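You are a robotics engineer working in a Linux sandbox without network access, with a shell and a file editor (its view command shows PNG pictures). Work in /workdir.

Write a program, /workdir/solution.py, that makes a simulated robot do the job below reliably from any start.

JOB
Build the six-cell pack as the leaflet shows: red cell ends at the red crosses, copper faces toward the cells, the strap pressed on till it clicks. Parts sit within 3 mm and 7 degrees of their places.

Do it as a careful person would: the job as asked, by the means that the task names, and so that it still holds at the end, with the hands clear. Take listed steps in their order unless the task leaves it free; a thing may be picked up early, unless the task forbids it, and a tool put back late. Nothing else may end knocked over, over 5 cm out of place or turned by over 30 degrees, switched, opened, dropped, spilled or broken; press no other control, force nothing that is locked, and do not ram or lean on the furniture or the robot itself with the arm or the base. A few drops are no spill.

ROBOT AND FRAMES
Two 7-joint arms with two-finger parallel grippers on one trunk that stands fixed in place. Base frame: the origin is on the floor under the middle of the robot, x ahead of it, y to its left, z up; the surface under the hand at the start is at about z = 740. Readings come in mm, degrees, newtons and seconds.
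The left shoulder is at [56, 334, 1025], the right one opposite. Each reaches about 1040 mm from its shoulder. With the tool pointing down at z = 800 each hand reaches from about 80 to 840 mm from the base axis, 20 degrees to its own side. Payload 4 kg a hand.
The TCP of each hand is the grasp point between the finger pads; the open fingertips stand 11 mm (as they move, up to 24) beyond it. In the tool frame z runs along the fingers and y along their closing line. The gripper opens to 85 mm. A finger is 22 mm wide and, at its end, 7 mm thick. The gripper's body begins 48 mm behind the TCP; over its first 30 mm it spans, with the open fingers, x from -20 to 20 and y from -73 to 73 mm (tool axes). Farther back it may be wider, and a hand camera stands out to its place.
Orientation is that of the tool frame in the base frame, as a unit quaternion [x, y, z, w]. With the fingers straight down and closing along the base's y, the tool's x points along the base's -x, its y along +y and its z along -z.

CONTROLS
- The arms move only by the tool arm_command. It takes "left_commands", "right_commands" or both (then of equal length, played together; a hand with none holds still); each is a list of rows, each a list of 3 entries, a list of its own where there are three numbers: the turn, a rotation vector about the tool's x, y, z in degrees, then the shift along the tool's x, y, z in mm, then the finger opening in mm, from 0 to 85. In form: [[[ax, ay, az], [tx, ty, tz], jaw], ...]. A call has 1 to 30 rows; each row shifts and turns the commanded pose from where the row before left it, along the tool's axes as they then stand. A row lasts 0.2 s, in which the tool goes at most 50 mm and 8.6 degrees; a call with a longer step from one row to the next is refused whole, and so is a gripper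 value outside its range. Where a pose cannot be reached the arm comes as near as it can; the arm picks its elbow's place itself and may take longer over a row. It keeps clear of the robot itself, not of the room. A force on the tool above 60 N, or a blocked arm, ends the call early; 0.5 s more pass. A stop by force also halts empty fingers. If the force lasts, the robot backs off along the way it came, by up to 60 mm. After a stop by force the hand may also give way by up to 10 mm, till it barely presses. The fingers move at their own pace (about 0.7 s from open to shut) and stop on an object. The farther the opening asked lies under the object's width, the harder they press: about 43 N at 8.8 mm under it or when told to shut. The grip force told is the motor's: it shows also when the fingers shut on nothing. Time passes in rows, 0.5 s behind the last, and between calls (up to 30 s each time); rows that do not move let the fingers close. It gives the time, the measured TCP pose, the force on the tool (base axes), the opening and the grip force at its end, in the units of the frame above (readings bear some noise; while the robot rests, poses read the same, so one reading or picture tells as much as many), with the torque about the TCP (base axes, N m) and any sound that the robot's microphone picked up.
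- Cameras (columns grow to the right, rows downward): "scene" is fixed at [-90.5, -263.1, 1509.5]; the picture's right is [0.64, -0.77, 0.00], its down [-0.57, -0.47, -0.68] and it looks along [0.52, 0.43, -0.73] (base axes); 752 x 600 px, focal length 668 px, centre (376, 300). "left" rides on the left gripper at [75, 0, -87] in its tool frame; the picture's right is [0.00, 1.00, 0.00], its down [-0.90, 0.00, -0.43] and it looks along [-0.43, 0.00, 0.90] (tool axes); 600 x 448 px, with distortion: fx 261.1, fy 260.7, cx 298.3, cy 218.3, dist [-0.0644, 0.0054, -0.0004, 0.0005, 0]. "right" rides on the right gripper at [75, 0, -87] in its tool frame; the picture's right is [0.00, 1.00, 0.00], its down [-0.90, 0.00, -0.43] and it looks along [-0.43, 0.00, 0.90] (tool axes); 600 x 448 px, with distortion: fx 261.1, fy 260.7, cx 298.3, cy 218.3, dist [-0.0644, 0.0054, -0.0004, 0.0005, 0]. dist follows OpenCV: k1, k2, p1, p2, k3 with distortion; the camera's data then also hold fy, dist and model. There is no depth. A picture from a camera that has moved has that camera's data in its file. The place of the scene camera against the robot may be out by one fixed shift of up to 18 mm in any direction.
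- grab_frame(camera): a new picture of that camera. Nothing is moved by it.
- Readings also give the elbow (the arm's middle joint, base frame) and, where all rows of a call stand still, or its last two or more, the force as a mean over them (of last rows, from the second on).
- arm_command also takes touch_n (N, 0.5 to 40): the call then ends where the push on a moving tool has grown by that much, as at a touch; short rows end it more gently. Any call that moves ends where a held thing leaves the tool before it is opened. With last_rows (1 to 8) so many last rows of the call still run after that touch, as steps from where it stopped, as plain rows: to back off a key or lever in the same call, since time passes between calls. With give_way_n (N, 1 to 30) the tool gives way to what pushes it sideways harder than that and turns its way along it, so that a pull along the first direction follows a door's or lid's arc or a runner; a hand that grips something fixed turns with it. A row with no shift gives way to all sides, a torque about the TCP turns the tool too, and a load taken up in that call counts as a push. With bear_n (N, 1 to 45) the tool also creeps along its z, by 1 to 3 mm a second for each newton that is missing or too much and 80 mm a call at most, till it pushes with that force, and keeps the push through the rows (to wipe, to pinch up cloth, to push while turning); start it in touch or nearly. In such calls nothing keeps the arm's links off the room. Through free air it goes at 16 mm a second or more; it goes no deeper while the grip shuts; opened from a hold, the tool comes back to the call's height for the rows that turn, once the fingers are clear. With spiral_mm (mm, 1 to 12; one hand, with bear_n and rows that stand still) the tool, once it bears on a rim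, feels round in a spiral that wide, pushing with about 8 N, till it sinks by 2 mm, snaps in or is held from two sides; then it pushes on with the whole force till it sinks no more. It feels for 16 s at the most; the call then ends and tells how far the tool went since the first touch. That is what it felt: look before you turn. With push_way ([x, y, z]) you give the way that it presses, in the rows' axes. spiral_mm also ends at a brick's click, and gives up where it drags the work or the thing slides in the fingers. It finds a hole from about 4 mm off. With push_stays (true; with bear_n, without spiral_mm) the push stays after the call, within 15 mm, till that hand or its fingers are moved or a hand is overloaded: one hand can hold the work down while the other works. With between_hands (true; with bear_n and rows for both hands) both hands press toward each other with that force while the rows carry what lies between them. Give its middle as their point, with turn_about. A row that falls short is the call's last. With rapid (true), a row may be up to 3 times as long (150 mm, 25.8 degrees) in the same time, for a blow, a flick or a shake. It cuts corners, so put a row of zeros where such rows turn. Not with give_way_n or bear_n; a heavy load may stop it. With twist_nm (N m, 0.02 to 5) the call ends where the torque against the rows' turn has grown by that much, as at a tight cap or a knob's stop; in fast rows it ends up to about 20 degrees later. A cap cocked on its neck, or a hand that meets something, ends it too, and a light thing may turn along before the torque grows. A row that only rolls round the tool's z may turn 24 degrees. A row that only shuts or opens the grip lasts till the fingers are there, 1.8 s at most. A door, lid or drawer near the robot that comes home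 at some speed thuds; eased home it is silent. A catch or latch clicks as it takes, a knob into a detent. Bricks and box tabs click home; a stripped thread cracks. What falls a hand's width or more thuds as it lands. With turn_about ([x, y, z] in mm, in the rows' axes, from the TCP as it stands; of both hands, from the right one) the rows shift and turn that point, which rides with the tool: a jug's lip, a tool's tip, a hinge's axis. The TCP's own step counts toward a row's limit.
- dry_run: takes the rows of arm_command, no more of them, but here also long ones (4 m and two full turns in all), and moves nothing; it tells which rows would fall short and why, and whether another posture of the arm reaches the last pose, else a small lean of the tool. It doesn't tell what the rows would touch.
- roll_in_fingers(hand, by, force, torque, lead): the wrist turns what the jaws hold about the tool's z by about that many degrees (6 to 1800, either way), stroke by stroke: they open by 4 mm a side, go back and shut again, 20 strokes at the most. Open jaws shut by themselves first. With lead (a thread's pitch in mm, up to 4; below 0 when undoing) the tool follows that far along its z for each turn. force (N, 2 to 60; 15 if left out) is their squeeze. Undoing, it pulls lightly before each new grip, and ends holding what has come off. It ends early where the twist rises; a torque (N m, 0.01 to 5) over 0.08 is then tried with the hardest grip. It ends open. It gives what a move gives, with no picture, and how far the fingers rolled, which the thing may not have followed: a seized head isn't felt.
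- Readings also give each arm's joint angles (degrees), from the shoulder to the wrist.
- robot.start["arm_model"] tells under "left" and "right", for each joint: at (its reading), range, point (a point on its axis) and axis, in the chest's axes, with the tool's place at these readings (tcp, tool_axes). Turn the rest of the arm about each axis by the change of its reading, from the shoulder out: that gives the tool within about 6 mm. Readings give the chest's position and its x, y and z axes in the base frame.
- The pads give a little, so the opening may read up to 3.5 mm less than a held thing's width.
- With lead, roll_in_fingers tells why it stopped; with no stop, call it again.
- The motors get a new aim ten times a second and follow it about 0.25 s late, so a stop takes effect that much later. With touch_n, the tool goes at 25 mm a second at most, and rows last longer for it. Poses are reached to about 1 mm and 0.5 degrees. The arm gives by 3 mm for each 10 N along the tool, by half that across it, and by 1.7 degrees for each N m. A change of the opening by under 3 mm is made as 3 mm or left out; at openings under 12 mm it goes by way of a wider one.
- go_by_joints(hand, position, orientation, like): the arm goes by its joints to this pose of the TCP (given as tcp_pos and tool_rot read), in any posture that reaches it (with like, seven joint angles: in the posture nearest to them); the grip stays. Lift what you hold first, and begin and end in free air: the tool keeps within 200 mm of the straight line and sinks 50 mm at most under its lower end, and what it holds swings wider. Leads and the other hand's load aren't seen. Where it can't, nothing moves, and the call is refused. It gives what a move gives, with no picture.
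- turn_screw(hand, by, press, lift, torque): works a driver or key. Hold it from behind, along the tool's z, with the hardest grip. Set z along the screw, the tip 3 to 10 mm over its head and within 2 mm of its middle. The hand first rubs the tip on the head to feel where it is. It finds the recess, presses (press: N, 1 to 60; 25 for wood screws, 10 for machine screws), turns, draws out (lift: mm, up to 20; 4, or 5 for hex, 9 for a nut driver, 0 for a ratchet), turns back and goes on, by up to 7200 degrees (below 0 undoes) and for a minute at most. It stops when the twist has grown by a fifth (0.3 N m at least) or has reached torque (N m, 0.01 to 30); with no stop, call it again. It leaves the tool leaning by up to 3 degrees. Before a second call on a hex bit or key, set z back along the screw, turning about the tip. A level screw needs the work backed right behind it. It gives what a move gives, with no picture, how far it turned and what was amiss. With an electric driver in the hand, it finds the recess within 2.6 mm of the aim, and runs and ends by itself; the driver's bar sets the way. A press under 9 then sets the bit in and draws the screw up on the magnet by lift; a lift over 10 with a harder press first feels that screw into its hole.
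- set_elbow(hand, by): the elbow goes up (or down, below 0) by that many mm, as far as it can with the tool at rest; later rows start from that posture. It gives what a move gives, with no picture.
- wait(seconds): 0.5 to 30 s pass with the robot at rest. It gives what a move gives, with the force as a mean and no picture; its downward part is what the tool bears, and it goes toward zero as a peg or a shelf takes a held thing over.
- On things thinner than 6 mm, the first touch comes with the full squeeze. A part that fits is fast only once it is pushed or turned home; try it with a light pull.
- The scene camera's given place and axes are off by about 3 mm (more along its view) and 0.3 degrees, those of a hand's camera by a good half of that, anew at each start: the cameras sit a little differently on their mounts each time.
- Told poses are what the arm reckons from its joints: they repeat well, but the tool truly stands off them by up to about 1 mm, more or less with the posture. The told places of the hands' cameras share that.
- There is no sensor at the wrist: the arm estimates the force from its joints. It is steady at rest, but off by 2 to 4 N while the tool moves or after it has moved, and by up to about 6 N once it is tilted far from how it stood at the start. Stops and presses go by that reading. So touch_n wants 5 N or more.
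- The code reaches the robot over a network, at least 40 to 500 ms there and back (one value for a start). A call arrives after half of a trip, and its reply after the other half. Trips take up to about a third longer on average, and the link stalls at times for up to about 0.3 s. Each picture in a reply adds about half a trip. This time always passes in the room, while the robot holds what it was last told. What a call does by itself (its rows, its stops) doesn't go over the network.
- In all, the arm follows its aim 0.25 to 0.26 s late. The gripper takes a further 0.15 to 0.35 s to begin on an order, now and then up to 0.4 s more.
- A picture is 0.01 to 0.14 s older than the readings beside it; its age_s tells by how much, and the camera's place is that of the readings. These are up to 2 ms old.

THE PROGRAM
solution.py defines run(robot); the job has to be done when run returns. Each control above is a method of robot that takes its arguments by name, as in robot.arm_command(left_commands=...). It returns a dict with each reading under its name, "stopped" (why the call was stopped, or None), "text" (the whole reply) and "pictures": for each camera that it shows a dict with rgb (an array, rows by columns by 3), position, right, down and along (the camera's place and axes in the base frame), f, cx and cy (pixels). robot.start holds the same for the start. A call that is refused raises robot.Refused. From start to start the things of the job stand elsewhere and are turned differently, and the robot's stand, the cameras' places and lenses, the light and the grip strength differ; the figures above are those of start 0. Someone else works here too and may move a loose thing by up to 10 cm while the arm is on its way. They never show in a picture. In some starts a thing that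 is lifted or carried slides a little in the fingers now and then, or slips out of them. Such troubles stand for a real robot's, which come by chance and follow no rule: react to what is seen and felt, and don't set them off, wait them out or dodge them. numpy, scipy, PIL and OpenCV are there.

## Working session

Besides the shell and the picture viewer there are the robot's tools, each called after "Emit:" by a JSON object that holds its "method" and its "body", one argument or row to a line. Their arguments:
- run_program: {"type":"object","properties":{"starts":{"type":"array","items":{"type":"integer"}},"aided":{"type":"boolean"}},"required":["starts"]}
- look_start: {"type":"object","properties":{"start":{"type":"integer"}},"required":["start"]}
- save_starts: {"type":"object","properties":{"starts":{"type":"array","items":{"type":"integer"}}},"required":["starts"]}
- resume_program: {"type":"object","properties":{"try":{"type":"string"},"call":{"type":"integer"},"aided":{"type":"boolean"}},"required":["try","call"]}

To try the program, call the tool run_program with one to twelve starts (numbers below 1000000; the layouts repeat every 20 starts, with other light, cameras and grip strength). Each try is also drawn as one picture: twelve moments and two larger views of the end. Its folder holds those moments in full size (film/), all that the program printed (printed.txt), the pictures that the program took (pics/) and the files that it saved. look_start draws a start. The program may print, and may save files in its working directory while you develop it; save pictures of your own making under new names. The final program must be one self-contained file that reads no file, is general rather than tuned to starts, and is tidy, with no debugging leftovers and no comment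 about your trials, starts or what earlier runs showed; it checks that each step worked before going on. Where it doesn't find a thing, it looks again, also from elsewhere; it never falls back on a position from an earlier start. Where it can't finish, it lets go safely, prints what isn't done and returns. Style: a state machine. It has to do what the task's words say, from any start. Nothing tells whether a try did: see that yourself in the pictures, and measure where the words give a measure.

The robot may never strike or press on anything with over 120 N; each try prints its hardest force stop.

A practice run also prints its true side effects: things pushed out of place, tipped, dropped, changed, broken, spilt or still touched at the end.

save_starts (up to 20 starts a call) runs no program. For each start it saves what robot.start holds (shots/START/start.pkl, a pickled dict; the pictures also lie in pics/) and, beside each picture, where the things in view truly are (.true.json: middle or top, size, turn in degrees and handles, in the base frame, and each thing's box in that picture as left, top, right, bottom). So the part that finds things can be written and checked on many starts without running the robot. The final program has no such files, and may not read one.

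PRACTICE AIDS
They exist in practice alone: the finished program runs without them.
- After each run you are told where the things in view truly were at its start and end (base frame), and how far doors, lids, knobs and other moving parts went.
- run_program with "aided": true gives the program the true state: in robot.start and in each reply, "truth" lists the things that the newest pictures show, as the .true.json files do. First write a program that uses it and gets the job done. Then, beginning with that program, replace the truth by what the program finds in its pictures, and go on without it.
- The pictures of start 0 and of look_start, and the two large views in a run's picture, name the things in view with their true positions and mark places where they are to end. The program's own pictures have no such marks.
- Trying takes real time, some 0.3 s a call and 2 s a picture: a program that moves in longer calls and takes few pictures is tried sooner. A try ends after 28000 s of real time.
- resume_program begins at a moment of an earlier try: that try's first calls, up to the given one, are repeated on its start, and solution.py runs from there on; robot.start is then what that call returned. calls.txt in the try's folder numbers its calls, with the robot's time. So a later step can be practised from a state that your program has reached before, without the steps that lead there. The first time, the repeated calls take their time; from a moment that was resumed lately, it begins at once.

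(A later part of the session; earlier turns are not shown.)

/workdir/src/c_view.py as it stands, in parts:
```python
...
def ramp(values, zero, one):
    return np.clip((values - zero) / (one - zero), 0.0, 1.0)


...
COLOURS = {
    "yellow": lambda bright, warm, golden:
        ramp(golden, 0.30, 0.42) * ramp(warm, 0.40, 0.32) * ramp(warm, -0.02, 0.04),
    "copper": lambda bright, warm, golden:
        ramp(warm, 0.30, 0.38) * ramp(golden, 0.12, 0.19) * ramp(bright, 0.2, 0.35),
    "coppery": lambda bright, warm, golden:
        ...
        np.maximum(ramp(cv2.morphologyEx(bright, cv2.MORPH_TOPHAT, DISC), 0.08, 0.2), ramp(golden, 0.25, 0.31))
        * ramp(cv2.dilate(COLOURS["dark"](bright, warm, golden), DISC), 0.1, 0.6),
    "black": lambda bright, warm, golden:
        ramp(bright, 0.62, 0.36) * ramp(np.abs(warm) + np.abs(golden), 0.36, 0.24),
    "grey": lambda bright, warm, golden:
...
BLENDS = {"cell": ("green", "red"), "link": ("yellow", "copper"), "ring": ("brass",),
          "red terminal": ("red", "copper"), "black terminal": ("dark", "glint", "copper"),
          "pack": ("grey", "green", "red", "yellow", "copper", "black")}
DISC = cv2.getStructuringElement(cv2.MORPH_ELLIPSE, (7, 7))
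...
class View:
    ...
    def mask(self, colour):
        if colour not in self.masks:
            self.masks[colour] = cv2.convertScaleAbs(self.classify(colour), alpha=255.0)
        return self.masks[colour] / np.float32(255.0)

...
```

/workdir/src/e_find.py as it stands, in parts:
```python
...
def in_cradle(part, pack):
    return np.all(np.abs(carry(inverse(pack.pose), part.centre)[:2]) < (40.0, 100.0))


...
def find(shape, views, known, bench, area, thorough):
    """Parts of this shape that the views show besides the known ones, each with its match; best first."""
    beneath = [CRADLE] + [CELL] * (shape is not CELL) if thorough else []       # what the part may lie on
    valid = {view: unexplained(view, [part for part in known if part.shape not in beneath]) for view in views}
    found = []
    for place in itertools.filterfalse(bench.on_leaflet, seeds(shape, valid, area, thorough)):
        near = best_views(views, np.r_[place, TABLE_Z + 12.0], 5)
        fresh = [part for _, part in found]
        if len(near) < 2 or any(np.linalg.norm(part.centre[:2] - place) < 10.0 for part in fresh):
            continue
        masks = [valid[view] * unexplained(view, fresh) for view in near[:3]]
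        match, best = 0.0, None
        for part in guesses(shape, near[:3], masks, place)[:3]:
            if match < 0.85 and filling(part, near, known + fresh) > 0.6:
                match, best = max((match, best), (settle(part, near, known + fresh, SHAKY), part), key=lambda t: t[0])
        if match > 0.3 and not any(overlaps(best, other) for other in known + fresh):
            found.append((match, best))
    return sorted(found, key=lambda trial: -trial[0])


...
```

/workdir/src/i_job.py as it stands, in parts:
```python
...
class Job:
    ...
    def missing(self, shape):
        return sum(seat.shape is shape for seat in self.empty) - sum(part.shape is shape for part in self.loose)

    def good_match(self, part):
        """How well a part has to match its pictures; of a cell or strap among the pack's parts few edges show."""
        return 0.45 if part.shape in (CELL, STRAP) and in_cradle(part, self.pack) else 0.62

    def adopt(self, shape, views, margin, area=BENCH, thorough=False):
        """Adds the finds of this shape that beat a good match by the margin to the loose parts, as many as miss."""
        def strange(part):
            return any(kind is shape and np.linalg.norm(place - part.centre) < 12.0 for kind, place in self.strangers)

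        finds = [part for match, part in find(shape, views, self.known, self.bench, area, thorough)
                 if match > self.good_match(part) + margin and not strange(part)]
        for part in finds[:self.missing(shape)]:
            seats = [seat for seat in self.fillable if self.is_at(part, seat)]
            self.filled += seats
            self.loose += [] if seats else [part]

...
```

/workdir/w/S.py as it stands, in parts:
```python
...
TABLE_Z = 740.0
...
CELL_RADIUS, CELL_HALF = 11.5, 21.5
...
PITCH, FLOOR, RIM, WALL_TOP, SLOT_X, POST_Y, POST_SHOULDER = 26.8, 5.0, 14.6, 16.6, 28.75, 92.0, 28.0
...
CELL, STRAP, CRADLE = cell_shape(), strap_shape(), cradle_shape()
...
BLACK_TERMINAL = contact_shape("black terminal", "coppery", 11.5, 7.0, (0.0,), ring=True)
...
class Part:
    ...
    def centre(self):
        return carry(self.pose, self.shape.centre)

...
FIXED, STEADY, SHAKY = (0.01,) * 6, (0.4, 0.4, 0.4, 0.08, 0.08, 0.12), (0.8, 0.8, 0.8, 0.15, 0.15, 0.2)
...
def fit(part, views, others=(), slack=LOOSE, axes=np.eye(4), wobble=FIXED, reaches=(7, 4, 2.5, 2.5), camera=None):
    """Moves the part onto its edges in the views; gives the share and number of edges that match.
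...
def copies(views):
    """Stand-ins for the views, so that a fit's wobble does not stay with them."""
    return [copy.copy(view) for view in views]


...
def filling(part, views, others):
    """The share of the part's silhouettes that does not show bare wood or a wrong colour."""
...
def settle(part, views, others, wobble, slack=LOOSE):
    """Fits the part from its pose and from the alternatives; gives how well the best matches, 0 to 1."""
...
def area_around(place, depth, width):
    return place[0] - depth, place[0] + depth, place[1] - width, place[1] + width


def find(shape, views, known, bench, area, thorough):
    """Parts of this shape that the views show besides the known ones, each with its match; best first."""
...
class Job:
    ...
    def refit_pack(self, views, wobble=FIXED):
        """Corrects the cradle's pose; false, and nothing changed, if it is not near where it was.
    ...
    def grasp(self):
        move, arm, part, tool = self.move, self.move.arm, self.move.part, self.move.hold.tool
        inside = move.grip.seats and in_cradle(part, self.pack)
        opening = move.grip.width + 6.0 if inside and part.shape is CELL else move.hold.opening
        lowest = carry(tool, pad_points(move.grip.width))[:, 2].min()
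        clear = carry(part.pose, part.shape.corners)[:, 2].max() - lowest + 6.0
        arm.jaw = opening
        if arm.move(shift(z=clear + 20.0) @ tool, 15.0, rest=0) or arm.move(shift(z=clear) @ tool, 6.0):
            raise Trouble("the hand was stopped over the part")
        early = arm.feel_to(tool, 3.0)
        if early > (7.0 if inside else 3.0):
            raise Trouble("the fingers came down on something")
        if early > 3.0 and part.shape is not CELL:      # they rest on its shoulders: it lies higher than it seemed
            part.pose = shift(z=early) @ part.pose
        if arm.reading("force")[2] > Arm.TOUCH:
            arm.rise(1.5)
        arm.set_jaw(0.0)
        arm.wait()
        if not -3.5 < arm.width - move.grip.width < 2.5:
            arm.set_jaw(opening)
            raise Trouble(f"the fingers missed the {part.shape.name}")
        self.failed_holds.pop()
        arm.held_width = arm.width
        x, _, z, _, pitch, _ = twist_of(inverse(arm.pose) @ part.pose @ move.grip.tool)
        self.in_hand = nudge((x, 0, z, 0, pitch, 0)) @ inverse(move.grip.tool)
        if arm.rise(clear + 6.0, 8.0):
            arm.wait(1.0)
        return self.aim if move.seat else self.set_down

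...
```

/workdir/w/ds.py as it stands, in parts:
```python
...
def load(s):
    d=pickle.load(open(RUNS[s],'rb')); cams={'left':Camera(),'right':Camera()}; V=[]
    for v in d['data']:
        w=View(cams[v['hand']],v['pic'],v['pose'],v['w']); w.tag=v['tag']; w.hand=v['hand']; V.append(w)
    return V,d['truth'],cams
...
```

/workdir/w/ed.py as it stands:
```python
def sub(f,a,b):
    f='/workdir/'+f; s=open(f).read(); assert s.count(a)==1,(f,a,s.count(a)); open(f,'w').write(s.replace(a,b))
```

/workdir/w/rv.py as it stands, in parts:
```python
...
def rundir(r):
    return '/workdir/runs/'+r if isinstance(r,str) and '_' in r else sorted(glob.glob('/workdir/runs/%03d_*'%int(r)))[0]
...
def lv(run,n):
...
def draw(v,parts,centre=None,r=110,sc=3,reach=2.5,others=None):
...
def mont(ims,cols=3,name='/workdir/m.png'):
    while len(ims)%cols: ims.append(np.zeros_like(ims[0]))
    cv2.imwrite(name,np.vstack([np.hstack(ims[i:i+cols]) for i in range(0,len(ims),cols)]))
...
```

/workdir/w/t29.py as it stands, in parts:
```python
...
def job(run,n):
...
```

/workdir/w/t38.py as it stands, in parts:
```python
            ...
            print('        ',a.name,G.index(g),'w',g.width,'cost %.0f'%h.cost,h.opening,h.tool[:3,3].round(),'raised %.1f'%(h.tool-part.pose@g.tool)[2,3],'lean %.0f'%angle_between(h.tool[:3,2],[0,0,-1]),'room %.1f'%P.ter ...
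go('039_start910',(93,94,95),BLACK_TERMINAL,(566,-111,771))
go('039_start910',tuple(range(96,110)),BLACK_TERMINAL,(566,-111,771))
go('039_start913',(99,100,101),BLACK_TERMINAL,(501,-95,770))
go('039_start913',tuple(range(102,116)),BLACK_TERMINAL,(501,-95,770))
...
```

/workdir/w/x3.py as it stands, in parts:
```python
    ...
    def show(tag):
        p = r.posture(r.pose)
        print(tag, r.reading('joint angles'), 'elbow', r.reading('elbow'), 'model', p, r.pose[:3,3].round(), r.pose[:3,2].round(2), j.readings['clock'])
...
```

```bash
cd /workdir/w; cat > t39.py <<'E'
from t29 import *
np.set_printoptions(suppress=True,precision=1)
ims=[]
for run,ns in (('039_start910',(93,95)),('039_start913',(99,101))):
    j,vs=job(run,ns[-1]); al=vs[ns[0]-1:ns[-1]]; j.refit_pack(al,STEADY)
    m,p=find(BLACK_TERMINAL,al,j.known,j.bench,area_around(j.pack.centre,150,190),True)[0]
    print(m,fit(replace(p),copies(al),j.known,wobble=SHAKY,reaches=(2.5,)),filling(p,al,j.known))
    for n in ns:
        v=vs[n-1]; ims.append(draw(v,[p],p.centre,47,4,others=j.known))
        rgb=v.rgb; v.rgb=np.dstack([v.mask('black terminal')*v.level]*3); ims.append(draw(v,[],p.centre,47,4)); v.rgb=rgb
mont(ims,4)
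E
python t39.py; sed -n 110,164p ../src/c_view.py
```

```text
0.4174181818962097 (0.4242424242424242, 70) 0.9821166
0.41864320635795593 (0.4, 64) 0.9998476

    @property
    def pose(self):
        return self.told @ self.camera.correction @ self.wobble

    @property
    def eye(self):
        return self.pose[:3, 3]

    def project(self, points):
        local = carry(inverse(self.pose), points)
        return (local @ self.lens.T)[..., :2] / np.maximum(local[..., 2:], 5.0)

    def silhouette(self, solids, pose):
        image = np.zeros(self.size[::-1], np.uint8)
        for solid in solids:
            fill_hull(image, self.project(carry(pose, solid.corners)))
        return image

    def mask_hand(self):
        """Sets the mask of the pixels that show the room: inside the frame and not the hand."""
        hand = self.silhouette(finger_solids(self.width), self.tool)
        near = cv2.dilate(hand, np.ones((19, 19), np.uint8)) > 0
        hand = cv2.dilate(hand, np.ones((3, 3), np.uint8)) > 0
        hand |= near & ndimage.binary_dilation(self.mask("black") > 0.5) & self.beside_hand(hand)
        self.clear = (self.framed & ~hand).astype(np.float32)

    def beside_hand(self, hand):
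        """Pixels where the hand's true outline may reach: all but those at the fingertips."""
        tips = self.project(carry(self.tool, [(0, 0, fingertip(self.width) - 22.0)]))[0]
        return (np.arange(self.size[1]) > tips[1])[:, None] | (self.width > OPEN - 5)

    def mask(self, colour):
        if colour not in self.masks:
            self.masks[colour] = cv2.convertScaleAbs(self.classify(colour), alpha=255.0)
        return self.masks[colour] / np.float32(255.0)

    def classify(self, colour):
        if colour in BLENDS:
            blend = np.max([self.mask(name) for name in BLENDS[colour]], axis=0)
            return cv2.morphologyEx(blend, cv2.MORPH_CLOSE, DISC)
        return COLOURS[colour](*self.tints)

    def onto_plane(self, image, z, corner, cell, size):
        """The image laid on a level grid: row i, column j lies at corner + cell * (i, j)."""
        grid = np.array([[0, cell, corner[0]], [cell, 0, corner[1]], [0, 0, z], [0, 0, 1]], float)
        homography = self.lens @ (inverse(self.pose) @ grid)[:3]
        return cv2.warpPerspective(image, homography, size[::-1], flags=cv2.INTER_LINEAR | cv2.WARP_INVERSE_MAP)


def fill_hull(image, pixels):
    hull = cv2.convexHull(np.round(np.clip(pixels, -4000, 4000) * 16).astype(np.int32))
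    cv2.fillConvexPoly(image, hull, 1, cv2.LINE_8, 4)
```

View /workdir/m.png

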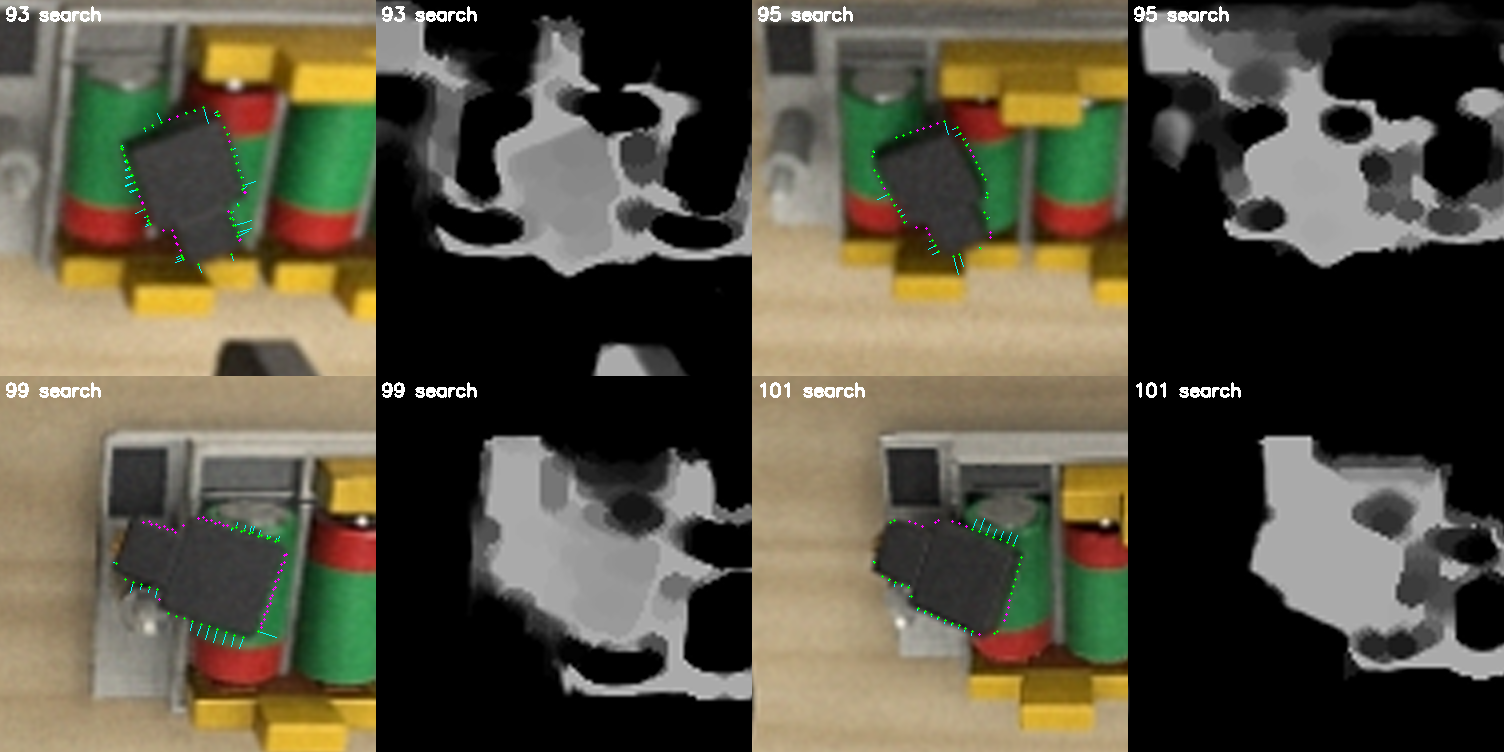

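```bash
cd /workdir/w; python - <<'E'
from ed import sub
sub('src/c_view.py', '''        * ramp(cv2.dilate(COLOURS["dark"](bright, warm, golden), DISC), 0.1, 0.6),
''', '''        * ramp(cv2.dilate(COLOURS["dark"](bright, warm, golden), DISC), 0.1, 0.6)
        * ramp(warm, -0.22, -0.1) * ramp(warm - golden, 0.3, 0.18),
''')
E
cd ..; bash build.sh w/dev.py w/x7.py; cd w; python t39.py; python t38.py | grep -v "    right\|    left"
```

```text
0.35268935561180115 (0.3520408163265306, 69) 0.97118336
0.6107011437416077 (0.6206896551724138, 108) 0.99242264
039_start910 93 (566, -111, 771) 2.0s
    0.35 [ 564.3 -111.1  779.5] tilt 83.3 yaw -98.2
039_start910 96 (566, -111, 771) 1.9s
    0.42 [ 565.  -111.8  773.6] tilt 85.4 yaw -66.1
039_start913 99 (501, -95, 770) 1.7s
    0.61 [502.5 -96.5 770.7] tilt 111.6 yaw 161.2
039_start913 102 (501, -95, 770) 1.8s
    0.60 [502.4 -96.1 770.1] tilt 113.8 yaw 163.5
039_start912 109 (560, -115, 786) 0.6s
    0.90 [ 559.5 -114.6  786.8] tilt 1.1 yaw -87.2
039_start912 126 (560, -115, 786) 0.5s
    0.89 [ 560.  -115.5  785.7] tilt 0.1 yaw -87.2
039_start912 126 None 3.2s
039_start912 109 None 1.9s
039_start912 126 None 4.2s
039_start912 109 None 4.3s
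    0.41 [ 538.8 -140.8  751.8] tilt 93.5 yaw 81.4
039_start910 93 None 1.3s
```

View /workdir/m.png

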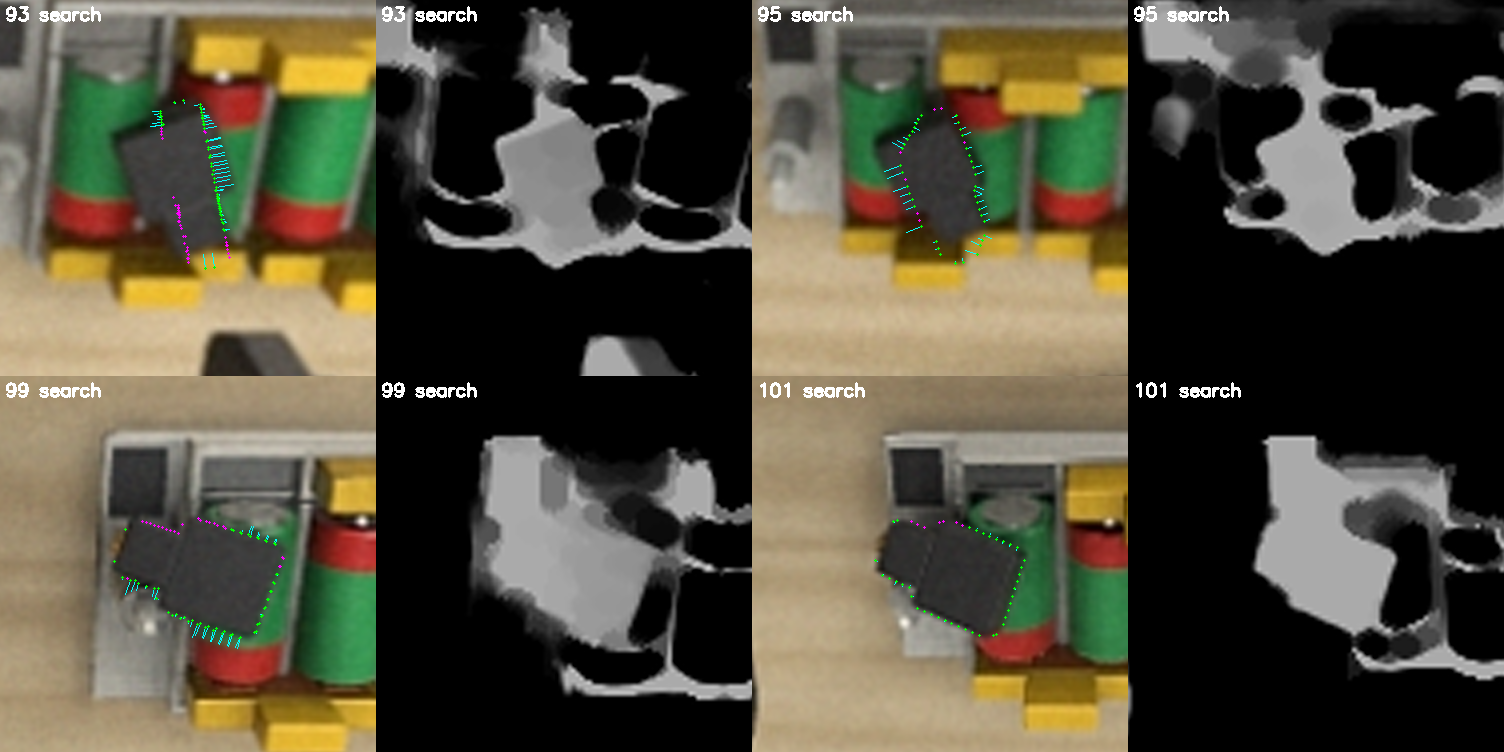

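```bash
cd /workdir/w; python - <<'E'
from ed import sub
sub('src/e_find.py', "masks, place)[:3]:", "masks, place)[:5 if thorough else 3]:")
sub('src/i_job.py', '''        """How well a part has to match its pictures; of a cell or strap among the pack's parts few edges show."""
        return 0.45 if part.shape in (CELL, STRAP) and in_cradle(part, self.pack) else 0.62
''', '''        """How well a part has to match its pictures: among the pack's parts, or on them, fewer of its edges show."""
        on_top = part.centre[2] > TABLE_Z + FLOOR + 2 * CELL_RADIUS
        return 0.42 if in_cradle(part, self.pack) and (part.shape is CELL or on_top) else 0.62
''')
sub('src/i_job.py', '''        finds = [part for match, part in find(shape, views, self.known, self.bench, area, thorough)
                 if match > self.good_match(part) + margin and not strange(part)]
        for part in finds[:self.missing(shape)]:
''', '''        leads = {part: match - self.good_match(part)
                 for match, part in find(shape, views, self.known, self.bench, area, thorough)}
        finds = [part for part, lead in leads.items() if lead > margin and not strange(part)]
        for part in sorted(finds, key=leads.get, reverse=True)[:self.missing(shape)]:
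''')
E
cd ..; bash build.sh w/dev.py w/x7.py; python w/lint.py; cd w;  python t38.py; head -30 t30.py; head -30 t24.py
```

```text
undefined {}
attr? {}
unused []
long [] lines 2092
039_start910 93 (566, -111, 771) 1.9s
    0.35 [ 564.3 -111.1  779.5] tilt 83.3 yaw -98.2
         left 69 w 9.0 cost 244 16.0 [ 567. -115.  802.] raised 0.0 lean 32 room -0.6
         left 70 w 9.0 cost 244 16.0 [ 567. -115.  802.] raised 0.0 lean 32 room -0.6
         right 61 w 38.0 cost 447 53.0 [557. -92. 790.] raised 0.0 lean 55 room -5.1
039_start910 96 (566, -111, 771) 2.3s
    0.42 [ 565.  -111.8  773.6] tilt 85.4 yaw -66.1
         right 10 w 23.0 cost 85 30.0 [ 558. -116.  795.] raised 0.0 lean 6 room 0.0
         right 56 w 23.0 cost 91 30.0 [ 564. -114.  797.] raised 0.0 lean 18 room 3.0
         left 10 w 23.0 cost 102 30.0 [ 558. -116.  795.] raised 0.0 lean 6 room 0.0
039_start913 99 (501, -95, 770) 3.1s
    0.61 [502.5 -96.5 770.7] tilt 111.6 yaw 161.2
         left 12 w 38.0 cost 40 53.0 [ 495. -102.  789.] raised 0.0 lean 27 room 6.0
         left 13 w 38.0 cost 40 53.0 [ 495. -102.  789.] raised 0.0 lean 27 room 6.0
         left 61 w 38.0 cost 67 53.0 [ 489. -101.  789.] raised 0.0 lean 44 room 12.0
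039_start913 102 (501, -95, 770) 1.7s
    0.60 [502.4 -96.1 770.1] tilt 113.8 yaw 163.5
         right 60 w 38.0 cost 67 53.0 [ 501. -105.  791.] raised 0.0 lean 25 room 12.0
         left 12 w 38.0 cost 85 53.0 [ 496. -103.  788.] raised 0.0 lean 27 room 6.0
         left 13 w 38.0 cost 85 53.0 [ 496. -103.  788.] raised 0.0 lean 27 room 6.0
039_start912 109 (560, -115, 786) 0.5s
    0.90 [ 559.5 -114.6  786.8] tilt 1.1 yaw -87.2
         right 0 w 20.0 cost 0 35.0 [ 559. -114.  818.] raised 0.0 lean 1 room 12.0
         right 2 w 9.0 cost 3 24.0 [ 559. -114.  819.] raised 0.0 lean 1 room 12.0
         right 3 w 9.0 cost 3 24.0 [ 559. -114.  819.] raised 0.0 lean 1 room 12.0
039_start912 126 (560, -115, 786) 0.7s
    0.89 [ 560.  -115.5  785.7] tilt 0.1 yaw -87.2
         right 0 w 20.0 cost 0 35.0 [ 559. -116.  817.] raised 0.0 lean 0 room 12.0
         right 2 w 9.0 cost 3 24.0 [ 559. -116.  818.] raised 0.0 lean 0 room 12.0
         right 3 w 9.0 cost 3 24.0 [ 559. -116.  818.] raised 0.0 lean 0 room 12.0
039_start912 126 None 3.0s
039_start912 109 None 1.9s
039_start912 126 None 3.5s
039_start912 109 None 5.5s
    0.41 [ 538.8 -140.8  751.8] tilt 93.5 yaw 81.4
039_start910 93 None 2.2s
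from rv import *
import S
from multiprocessing import Pool
def one(run):
    fs=sorted(glob.glob(rundir(run)+'/v*.pkl')); ds=[pickle.load(open(f,'rb')) for f in fs]; out=[]
    for i in range(len(ds)-1):
        a,b=ds[i],ds[i+1]
        if not(a['state']==b['state']=='examine' and a['part'] and a['part'][0] in('link','red terminal','black terminal') and np.allclose(a['part'][1],b['part'][1]) and a['part'][1][2,2]<0.7 and b.get('truth')): continue
        vs=[lv(run,i+1),lv(run,i+2)]; p0=vs[0].part
        T=[t for t in b['truth'] if t['name'].endswith(p0.shape.name) and np.linalg.norm(np.array(t['centre'])-p0.centre)<8]
        if not T: continue
        others=[p for p in vs[0].loose if np.linalg.norm(p.centre-p0.centre)>1]+[Part(CRADLE,a['pack'])]+[Part(s.shape,a['pack']@s.pose) for s in vs[0].filled]
        row=[]
        for sl in ((15,15,3,10,10,25),(15,15,3,2,2,25),(15,15,1,1,1,25),(15,15,.4,.6,.6,25)):
            S.LOOSE=sl; p=replace(p0)
            low=carry(p.pose,p.shape.corners)[:,2].min()-TABLE_Z
            if abs(low)<3.5: p.pose=shift(z=-low)@p.pose
            m=settle(p,vs,others,STEADY)
            row.append((m,angle_between(p.pose[:3,2],[0,0,1])-T[0].get('tilt',0),*(p.centre-T[0]['centre'])))
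        out.append(row)
    return out
if __name__=='__main__':
    runs=[d.split('/')[-1] for d in sorted(glob.glob('/workdir/runs/0[123]*_*')) if int(d.split('/')[-1][:3])>=17 and glob.glob(d+'/v015.pkl')]
    with Pool(2) as P: a=np.array(sum(P.map(one,runs),[]))
    print(a.shape)
    for k in range(a.shape[1]):
        print('match',np.sort(a[:,k,0])[:4].round(2),'%.2f'%a[:,k,0].mean(),'tilt sd %.1f'%a[:,k,1].std(),np.sort(a[:,k,1])[[0,1,2,-3,-2,-1]].round(),'pos',a[:,k,2:].mean(0).round(1),a[:,k,2:].std(0).round(2))
"""refit_pack with belief shifts, on logged aim/verify views"""
import sys,random
from rv import *
from multiprocessing import Pool
class J(Job):
    def __init__(self): pass
def one(a):
    run,n=a
    v=lv(run,n)
    if v.d['state'] not in('aim','verify'): return []
    j=J(); j.filled=list(v.filled); j.loose=list(v.loose)
    if v.d['state']=='verify':
        near=min(j.loose,key=lambda p:np.linalg.norm(p.centre-v.part.centre)); j.loose.remove(near)
        j.filled.append(min((s for s in SEATS if s.shape is v.part.shape),key=lambda s:np.linalg.norm(carry(v.d['pack'],s.centre)-v.part.centre)))
    else:
        near=min(j.loose,key=lambda p:np.linalg.norm(p.centre-v.part.centre)); near.pose=v.held.pose
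    p=Part(CRADLE,v.d['pack']); j.pack=p
    s0,_=fit(p,copies([v]),j.loose+j.seated,LEVEL); P=p.pose
    out=[]
    rng=np.random.default_rng(n)
    for k in range(3):
        d=np.zeros(3) if k==0 else np.r_[rng.uniform(-6,6),rng.uniform(-30,30),rng.uniform(-3,3)] if k==1 else np.r_[rng.uniform(-25,25),rng.uniform(-80,80),rng.uniform(-8,8)]
        j.pack=Part(CRADLE,(v.d['pack'] if k==0 else P)@shift(d[0],d[1])@turn(z=d[2]))
        ok=j.refit_pack([v]); e=twist_of(inverse(P)@j.pack.pose)
        s=fit(Part(CRADLE,j.pack.pose),copies([v]),j.loose+j.seated,LEVEL)[0] if ok else 0
        out.append((run,n,v.d['state'],v.part.shape.name,k,s0,ok,np.linalg.norm(e[:2]),s,d.round().tolist(),e[[0,1,5]].round().tolist()))
    return out
if __name__=='__main__':
    A=[(d.split('/')[-1],int(f[-7:-4])) for d in sorted(glob.glob('/workdir/runs/02[24]_*')) for f in sorted(glob.glob(d+'/v*.pkl'))]
    A=[a for a in A if pickle.load(open('/workdir/runs/%s/v%03d.pkl'%a,'rb'))['state'] in('aim','verify')]
```

```bash
cd /workdir/w; cat > t40.py <<'E'
from rv import *
import S
from multiprocessing import Pool
NEW=S.COLOURS['glint']
OLD=lambda bright, warm, golden: np.maximum(ramp(cv2.morphologyEx(bright, cv2.MORPH_TOPHAT, DISC), 0.08, 0.2), ramp(golden, 0.25, 0.31))* ramp(cv2.dilate(COLOURS["dark"](bright, warm, golden), DISC), 0.1, 0.6)
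def one(run):
    fs=sorted(glob.glob(rundir(run)+'/v*.pkl')); ds=[pickle.load(open(f,'rb')) for f in fs]; out=[]
    for i in range(len(ds)-1):
        a,b=ds[i],ds[i+1]
        if not(a['part'] and a['part'][0]=='black terminal'): continue
        row=[]
        for g in (OLD,NEW):
            S.COLOURS['glint']=g
            if a['state']==b['state']=='examine' and np.allclose(a['part'][1],b['part'][1]):
                vs=[lv(run,i+1),lv(run,i+2)]; p=replace(vs[0].part)
                others=[q for q in vs[0].loose if np.linalg.norm(q.centre-p.centre)>1]+[Part(CRADLE,a['pack'])]
                row.append((settle(p,vs,others,STEADY),*p.centre))
            elif a['state'] in('aim','set_down') and a['in_hand'] is not None:
                v=lv(run,i+1); p=replace(v.held)
                others=[Part(CRADLE,a['pack'])]+[Part(s.shape,a['pack']@s.pose) for s in v.filled]
                row.append((fit(p,[v],others,(0.9,1.0,3.5,0.3,1.0,1.0),v.tool)[0],*p.centre))
        if row: out.append((run,i+1,a['state'],row))
    return out
if __name__=='__main__':
    runs=[d.split('/')[-1] for d in sorted(glob.glob('/workdir/runs/0[23]*_*')) if glob.glob(d+'/v015.pkl')]
    with Pool(2) as P: R=sum(P.map(one,runs),[])
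    for st in ('examine','aim','set_down'):
        r=[x for x in R if x[2]==st]; a=np.array([x[3] for x in r])
        d=a[:,1,0]-a[:,0,0]
        print(st,len(r),'mean',a[:,:,0].mean(0).round(3),'worst change',np.sort(d)[:4].round(2),'pos',np.sort(np.linalg.norm(a[:,0,1:]-a[:,1,1:],axis=1))[-4:].round(2),'lowest',np.sort(a[:,1,0])[:6].round(2))
E
time python t40.py
```

```text
examine 87 mean [0.867 0.867] worst change [0. 0. 0. 0.] pos [0. 0. 0. 0.] lowest [0.16 0.3  0.3  0.37 0.45 0.45]
aim 53 mean [0.671 0.671] worst change [0. 0. 0. 0.] pos [0. 0. 0. 0.] lowest [0.43 0.46 0.46 0.46 0.46 0.48]
set_down 17 mean [0.925 0.925] worst change [0. 0. 0. 0.] pos [0. 0. 0. 0.] lowest [0.58 0.7  0.72 0.94 0.94 0.94]
real	0m38.569s
user	1m2.652s
sys	0m3.341s
```

```bash
cd /workdir/w; python - <<'E'
from t40 import *
v=lv('039_start910',93); a,b=OLD(*v.tints),NEW(*v.tints); print(np.abs(a-b).mean(), a.mean())
for g in (OLD,NEW):
    S.COLOURS['glint']=g; print(lv('039_start910',93).mask('black terminal').mean())
print(one('039_start914'))
E
```

```text
0.005999084 0.014205273
0.23990732
0.2337296
[('039_start914', 107, 'examine', [(np.float64(0.8162040114402771), np.float64(453.41874812024633), np.float64(-164.65738551098596), np.float64(768.2649576988579)), (np.float64(0.8162040114402771), np.float64(453.41874812024633), np.float64(-164.65738551098596), np.float64(768.2649576988579))]), ('039_start914', 109, 'aim', [(0.46153846153846156, np.float64(596.3718977188241), np.float64(-28.26788191608482), np.float64(805.4568749404086)), (0.46153846153846156, np.float64(596.3718977188241), np.float64(-28.26788191608482), np.float64(805.4568749404086))])]
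```

```bash
cd /workdir; grep -H "held black" runs/0[23]*/log.txt | sed 's/runs.//; s/.log.txt:.*held black terminal//' | awk '{print $8, $0}' | sort -n | head -14 | cut -c1-170; grep -c "not seen well" runs/0[23]*/printed.txt | grep -v ":0"; for k in "link" "red terminal" "cell" "strap"; do grep -h "held $k" runs/0[23]*/log.txt | sed 's/.*best //' | awk '{print $1}' | sort -n | head -8 | tr '\n' ' '; echo $k; done
```

```text
of 022_start60 True first 0.79 19 best 0.79 of 1 at [544.2 -75.2 806.6] dtool [-0.1 -0.1 -0.1] [ 0.  -0.1  0. ]
of 022_start66 True first 0.73 19 best 0.73 of 1 at [646.6 -28.5 805.5] dtool [ 0.  -0.1  0.9] [ 0.  -0.1  0. ]
of 022_start66 True first 0.93 26 best 0.93 of 1 at [373.3  57.  794.1] dtool [-0.1  0.2 -0.6] [ 0.   0.3 -0.1]
of 022_start66 True first 0.95 35 best 0.95 of 1 at [372.7  57.  779.7] dtool [-0.1 -0.4  0.1] [-0.   0.   0.2]
of 022_start73 True first 0.65 15 best 0.67 of 16 at [543.  -76.7 806.7] dtool [-0.1  0.1  0.2] [-0.  -0.1 -0. ]
of 022_start76 True first 0.62 15 best 0.82 of 16 at [593.9 -25.9 804.6] dtool [-0.4  0.1  0.2] [-0.1  6.4  0.3]
of 022_start77 True first 0.71 17 best 0.71 of 1 at [ 594.3 -128.3  807. ] dtool [-0.1 -0.  -0.3] [ 0.  -0.1  0. ]
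of 022_start79 True first 0.83 20 best 0.83 of 1 at [ 595.9 -128.   806.2] dtool [-0.   0.   0.1] [-0.   0.1  0.1]
of 024_start120 True first 0.84 21 best 0.84 of 1 at [542.1 -78.2 805.2] dtool [-0.  -0.1  0. ] [ 0. -0.  0.]
of 024_start122 True first 0.92 24 best 0.92 of 1 at [543.6 -76.4 804.3] dtool [ 0.2 -0.   1.6] [-0.   0.1  0.1]
of 024_start122 True first 0.94 30 best 0.94 of 1 at [ 517.6 -311.   795.3] dtool [-0.1  0.  -0.7] [-0.  -0.  -0.2]
of 024_start123 True first 1.00 26 best 1.00 of 1 at [ 542.5 -176.4  804.8] dtool [0.  0.1 0.5] [-0.  -0.   0.1]
of 024_start124 True first 1.00 24 best 1.00 of 1 at [542.4 -26.5 805.5] dtool [-0.1  0.1 -0.1] [ 0.  -0.1 -0.1]
of 024_start126 True first 0.93 26 best 0.93 of 1 at [ 393.1 -151.9  794.2] dtool [-0.1  0.2 -0.8] [ 0.   0.1 -0. ]
runs/025_start139/printed.txt:4
runs/025_start144/printed.txt:3
runs/026_start133/printed.txt:1
runs/026_start139/printed.txt:1
runs/026_start144/printed.txt:1
0.68 0.68 0.73 0.74 0.74 0.74 0.74 0.75 link
0.58 0.64 0.67 0.71 0.71 0.83 0.85 0.85 red terminal
0.36 0.38 0.38 0.40 0.41 0.43 0.44 0.48 cell
0.75 0.78 0.82 0.83 0.84 0.85 0.87 0.87 strap
```

```bash
cd /workdir; for k in "black terminal" cell; do grep -H "held $k" runs/0[23]*/log.txt | sed "s/runs.//; s/.log.txt:.*held $k//" | awk '{print $7, $0}' | sort -n | head -14 | cut -c1-150; grep -h "held $k" runs/0[23]*/log.txt | wc -l; done; grep  "not seen well" runs/0[23]*/printed.txt | sed 's/.printed.txt//' | sort | uniq -c
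```

```text
0.59 034_start954 True first 0.43 12 best 0.59 of 16 at [592.6 -26.6 801.6] dtool [0.1 0.5 4.4] [ 0.  -0.1 -0.2]
0.67 022_start73 True first 0.65 15 best 0.67 of 16 at [543.  -76.7 806.7] dtool [-0.1  0.1  0.2] [-0.  -0.1 -0. ]
0.67 039_start914 True first 0.46 12 best 0.67 of 16 at [595.3 -28.2 807.2] dtool [ 1.4  0.9 -0.2] [-0.1  2.7 -0.1]
0.69 038_start903 True first 0.69 18 best 0.69 of 1 at [ 544.  -177.3  806.5] dtool [0.  0.1 0.2] [-0.   0.1  0. ]
0.70 034_start973 True first 0.70 19 best 0.70 of 1 at [ 298.9 -150.1  794.7] dtool [-0.2 -0.1 -0.7] [ 0.  -0.   0.1]
0.71 022_start77 True first 0.71 17 best 0.71 of 1 at [ 594.3 -128.3  807. ] dtool [-0.1 -0.  -0.3] [ 0.  -0.1  0. ]
0.71 024_start132 True first 0.71 17 best 0.71 of 1 at [ 595.4 -127.8  807.7] dtool [-0.1  0.  -0.5] [-0.  0.  0.]
0.71 038_start903 True first 0.71 20 best 0.71 of 1 at [ 543.5 -176.7  804.5] dtool [0.2 0.1 1.3] [-0.   0.3  0.1]
0.72 039_start913 True first 0.72 18 best 0.72 of 1 at [301.6 188.3 795.3] dtool [-0.2 -0.  -1.4] [-0.  -0.   0.1]
0.73 022_start66 True first 0.73 19 best 0.73 of 1 at [646.6 -28.5 805.5] dtool [ 0.  -0.1  0.9] [ 0.  -0.1  0. ]
0.73 034_start901 True first 0.73 22 best 0.73 of 1 at [546.  -78.7 801.6] dtool [0.4 0.3 3.9] [-0.   0.1 -0. ]
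0.73 039_start902 True first 0.54 13 best 0.73 of 16 at [542.5 -78.4 806.7] dtool [-0.   0.2 -0.9] [-0.   0.2 -0. ]
0.75 037_start905 True first 0.75 21 best 0.75 of 1 at [644.7  19.3 804.8] dtool [0.3 0.1 2.2] [0.  0.3 0. ]
0.75 038_start901 True first 0.75 21 best 0.75 of 1 at [543.2 -76.6 803.3] dtool [0.4 0.6 2.9] [-0.   0.3  0.1]
71
0.36 025_start144 False first 0.36 9 best 0.36 of 16 at [499.6  58.2 790.4] dtool [0. 0. 0.] [0. 0. 0.]
0.38 025_start144 False first 0.38 9 best 0.38 of 16 at [499.2  58.2 790.1] dtool [0. 0. 0.] [0. 0. 0.]
0.38 026_start144 False first 0.38 9 best 0.38 of 16 at [499.6  58.4 790.4] dtool [0. 0. 0.] [0. 0. 0.]
0.40 025_start144 False first 0.40 10 best 0.40 of 16 at [498.7  58.3 790.7] dtool [0. 0. 0.] [0. 0. 0.]
0.41 026_start139 False first 0.19 5 best 0.41 of 16 at [551.7 -27.8 791.5] dtool [0. 0. 0.] [0. 0. 0.]
0.43 025_start139 False first 0.27 7 best 0.43 of 16 at [551.3 -27.9 790.7] dtool [0. 0. 0.] [0. 0. 0.]
0.44 026_start133 False first 0.00 0 best 0.44 of 16 at [513.7 -49.7 791.2] dtool [0. 0. 0.] [0. 0. 0.]
0.48 025_start139 False first 0.24 6 best 0.48 of 16 at [551.5 -26.9 792. ] dtool [0. 0. 0.] [0. 0. 0.]
0.50 025_start139 False first 0.21 5 best 0.50 of 16 at [551.7 -27.6 790.5] dtool [0. 0. 0.] [0. 0. 0.]
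0.50 025_start139 False first 0.24 6 best 0.50 of 16 at [551.3 -27.3 789.8] dtool [0. 0. 0.] [0. 0. 0.]
0.54 025_start139 True first 0.24 6 best 0.54 of 16 at [551.3 -32.7 784.9] dtool [ 5.2 -0.1  5.6] [ 0.1 -0.  -0.9]
0.60 037_start911 True first 0.50 20 best 0.60 of 16 at [509.1 -21.1 789. ] dtool [-0.8  0.   0. ] [ 0.3  0.  -1.1]
0.60 037_start911 True first 0.60 24 best 0.60 of 16 at [509.2 -20.5 790.7] dtool [-0.1  0.  -0.5] [ 0.   0.3 -0. ]
0.60 037_start911 True first 0.60 24 best 0.60 of 16 at [509.3 -20.5 790.7] dtool [-0.  0.  0.] [-0.  0.  0.]
386
      4 runs/025_start139:the cell is not seen well in the hand
      3 runs/025_start144:the cell is not seen well in the hand
      1 runs/026_start133:the cell is not seen well in the hand
      1 runs/026_start139:the cell is not seen well in the hand
      1 runs/026_start144:the cell is not seen well in the hand
```

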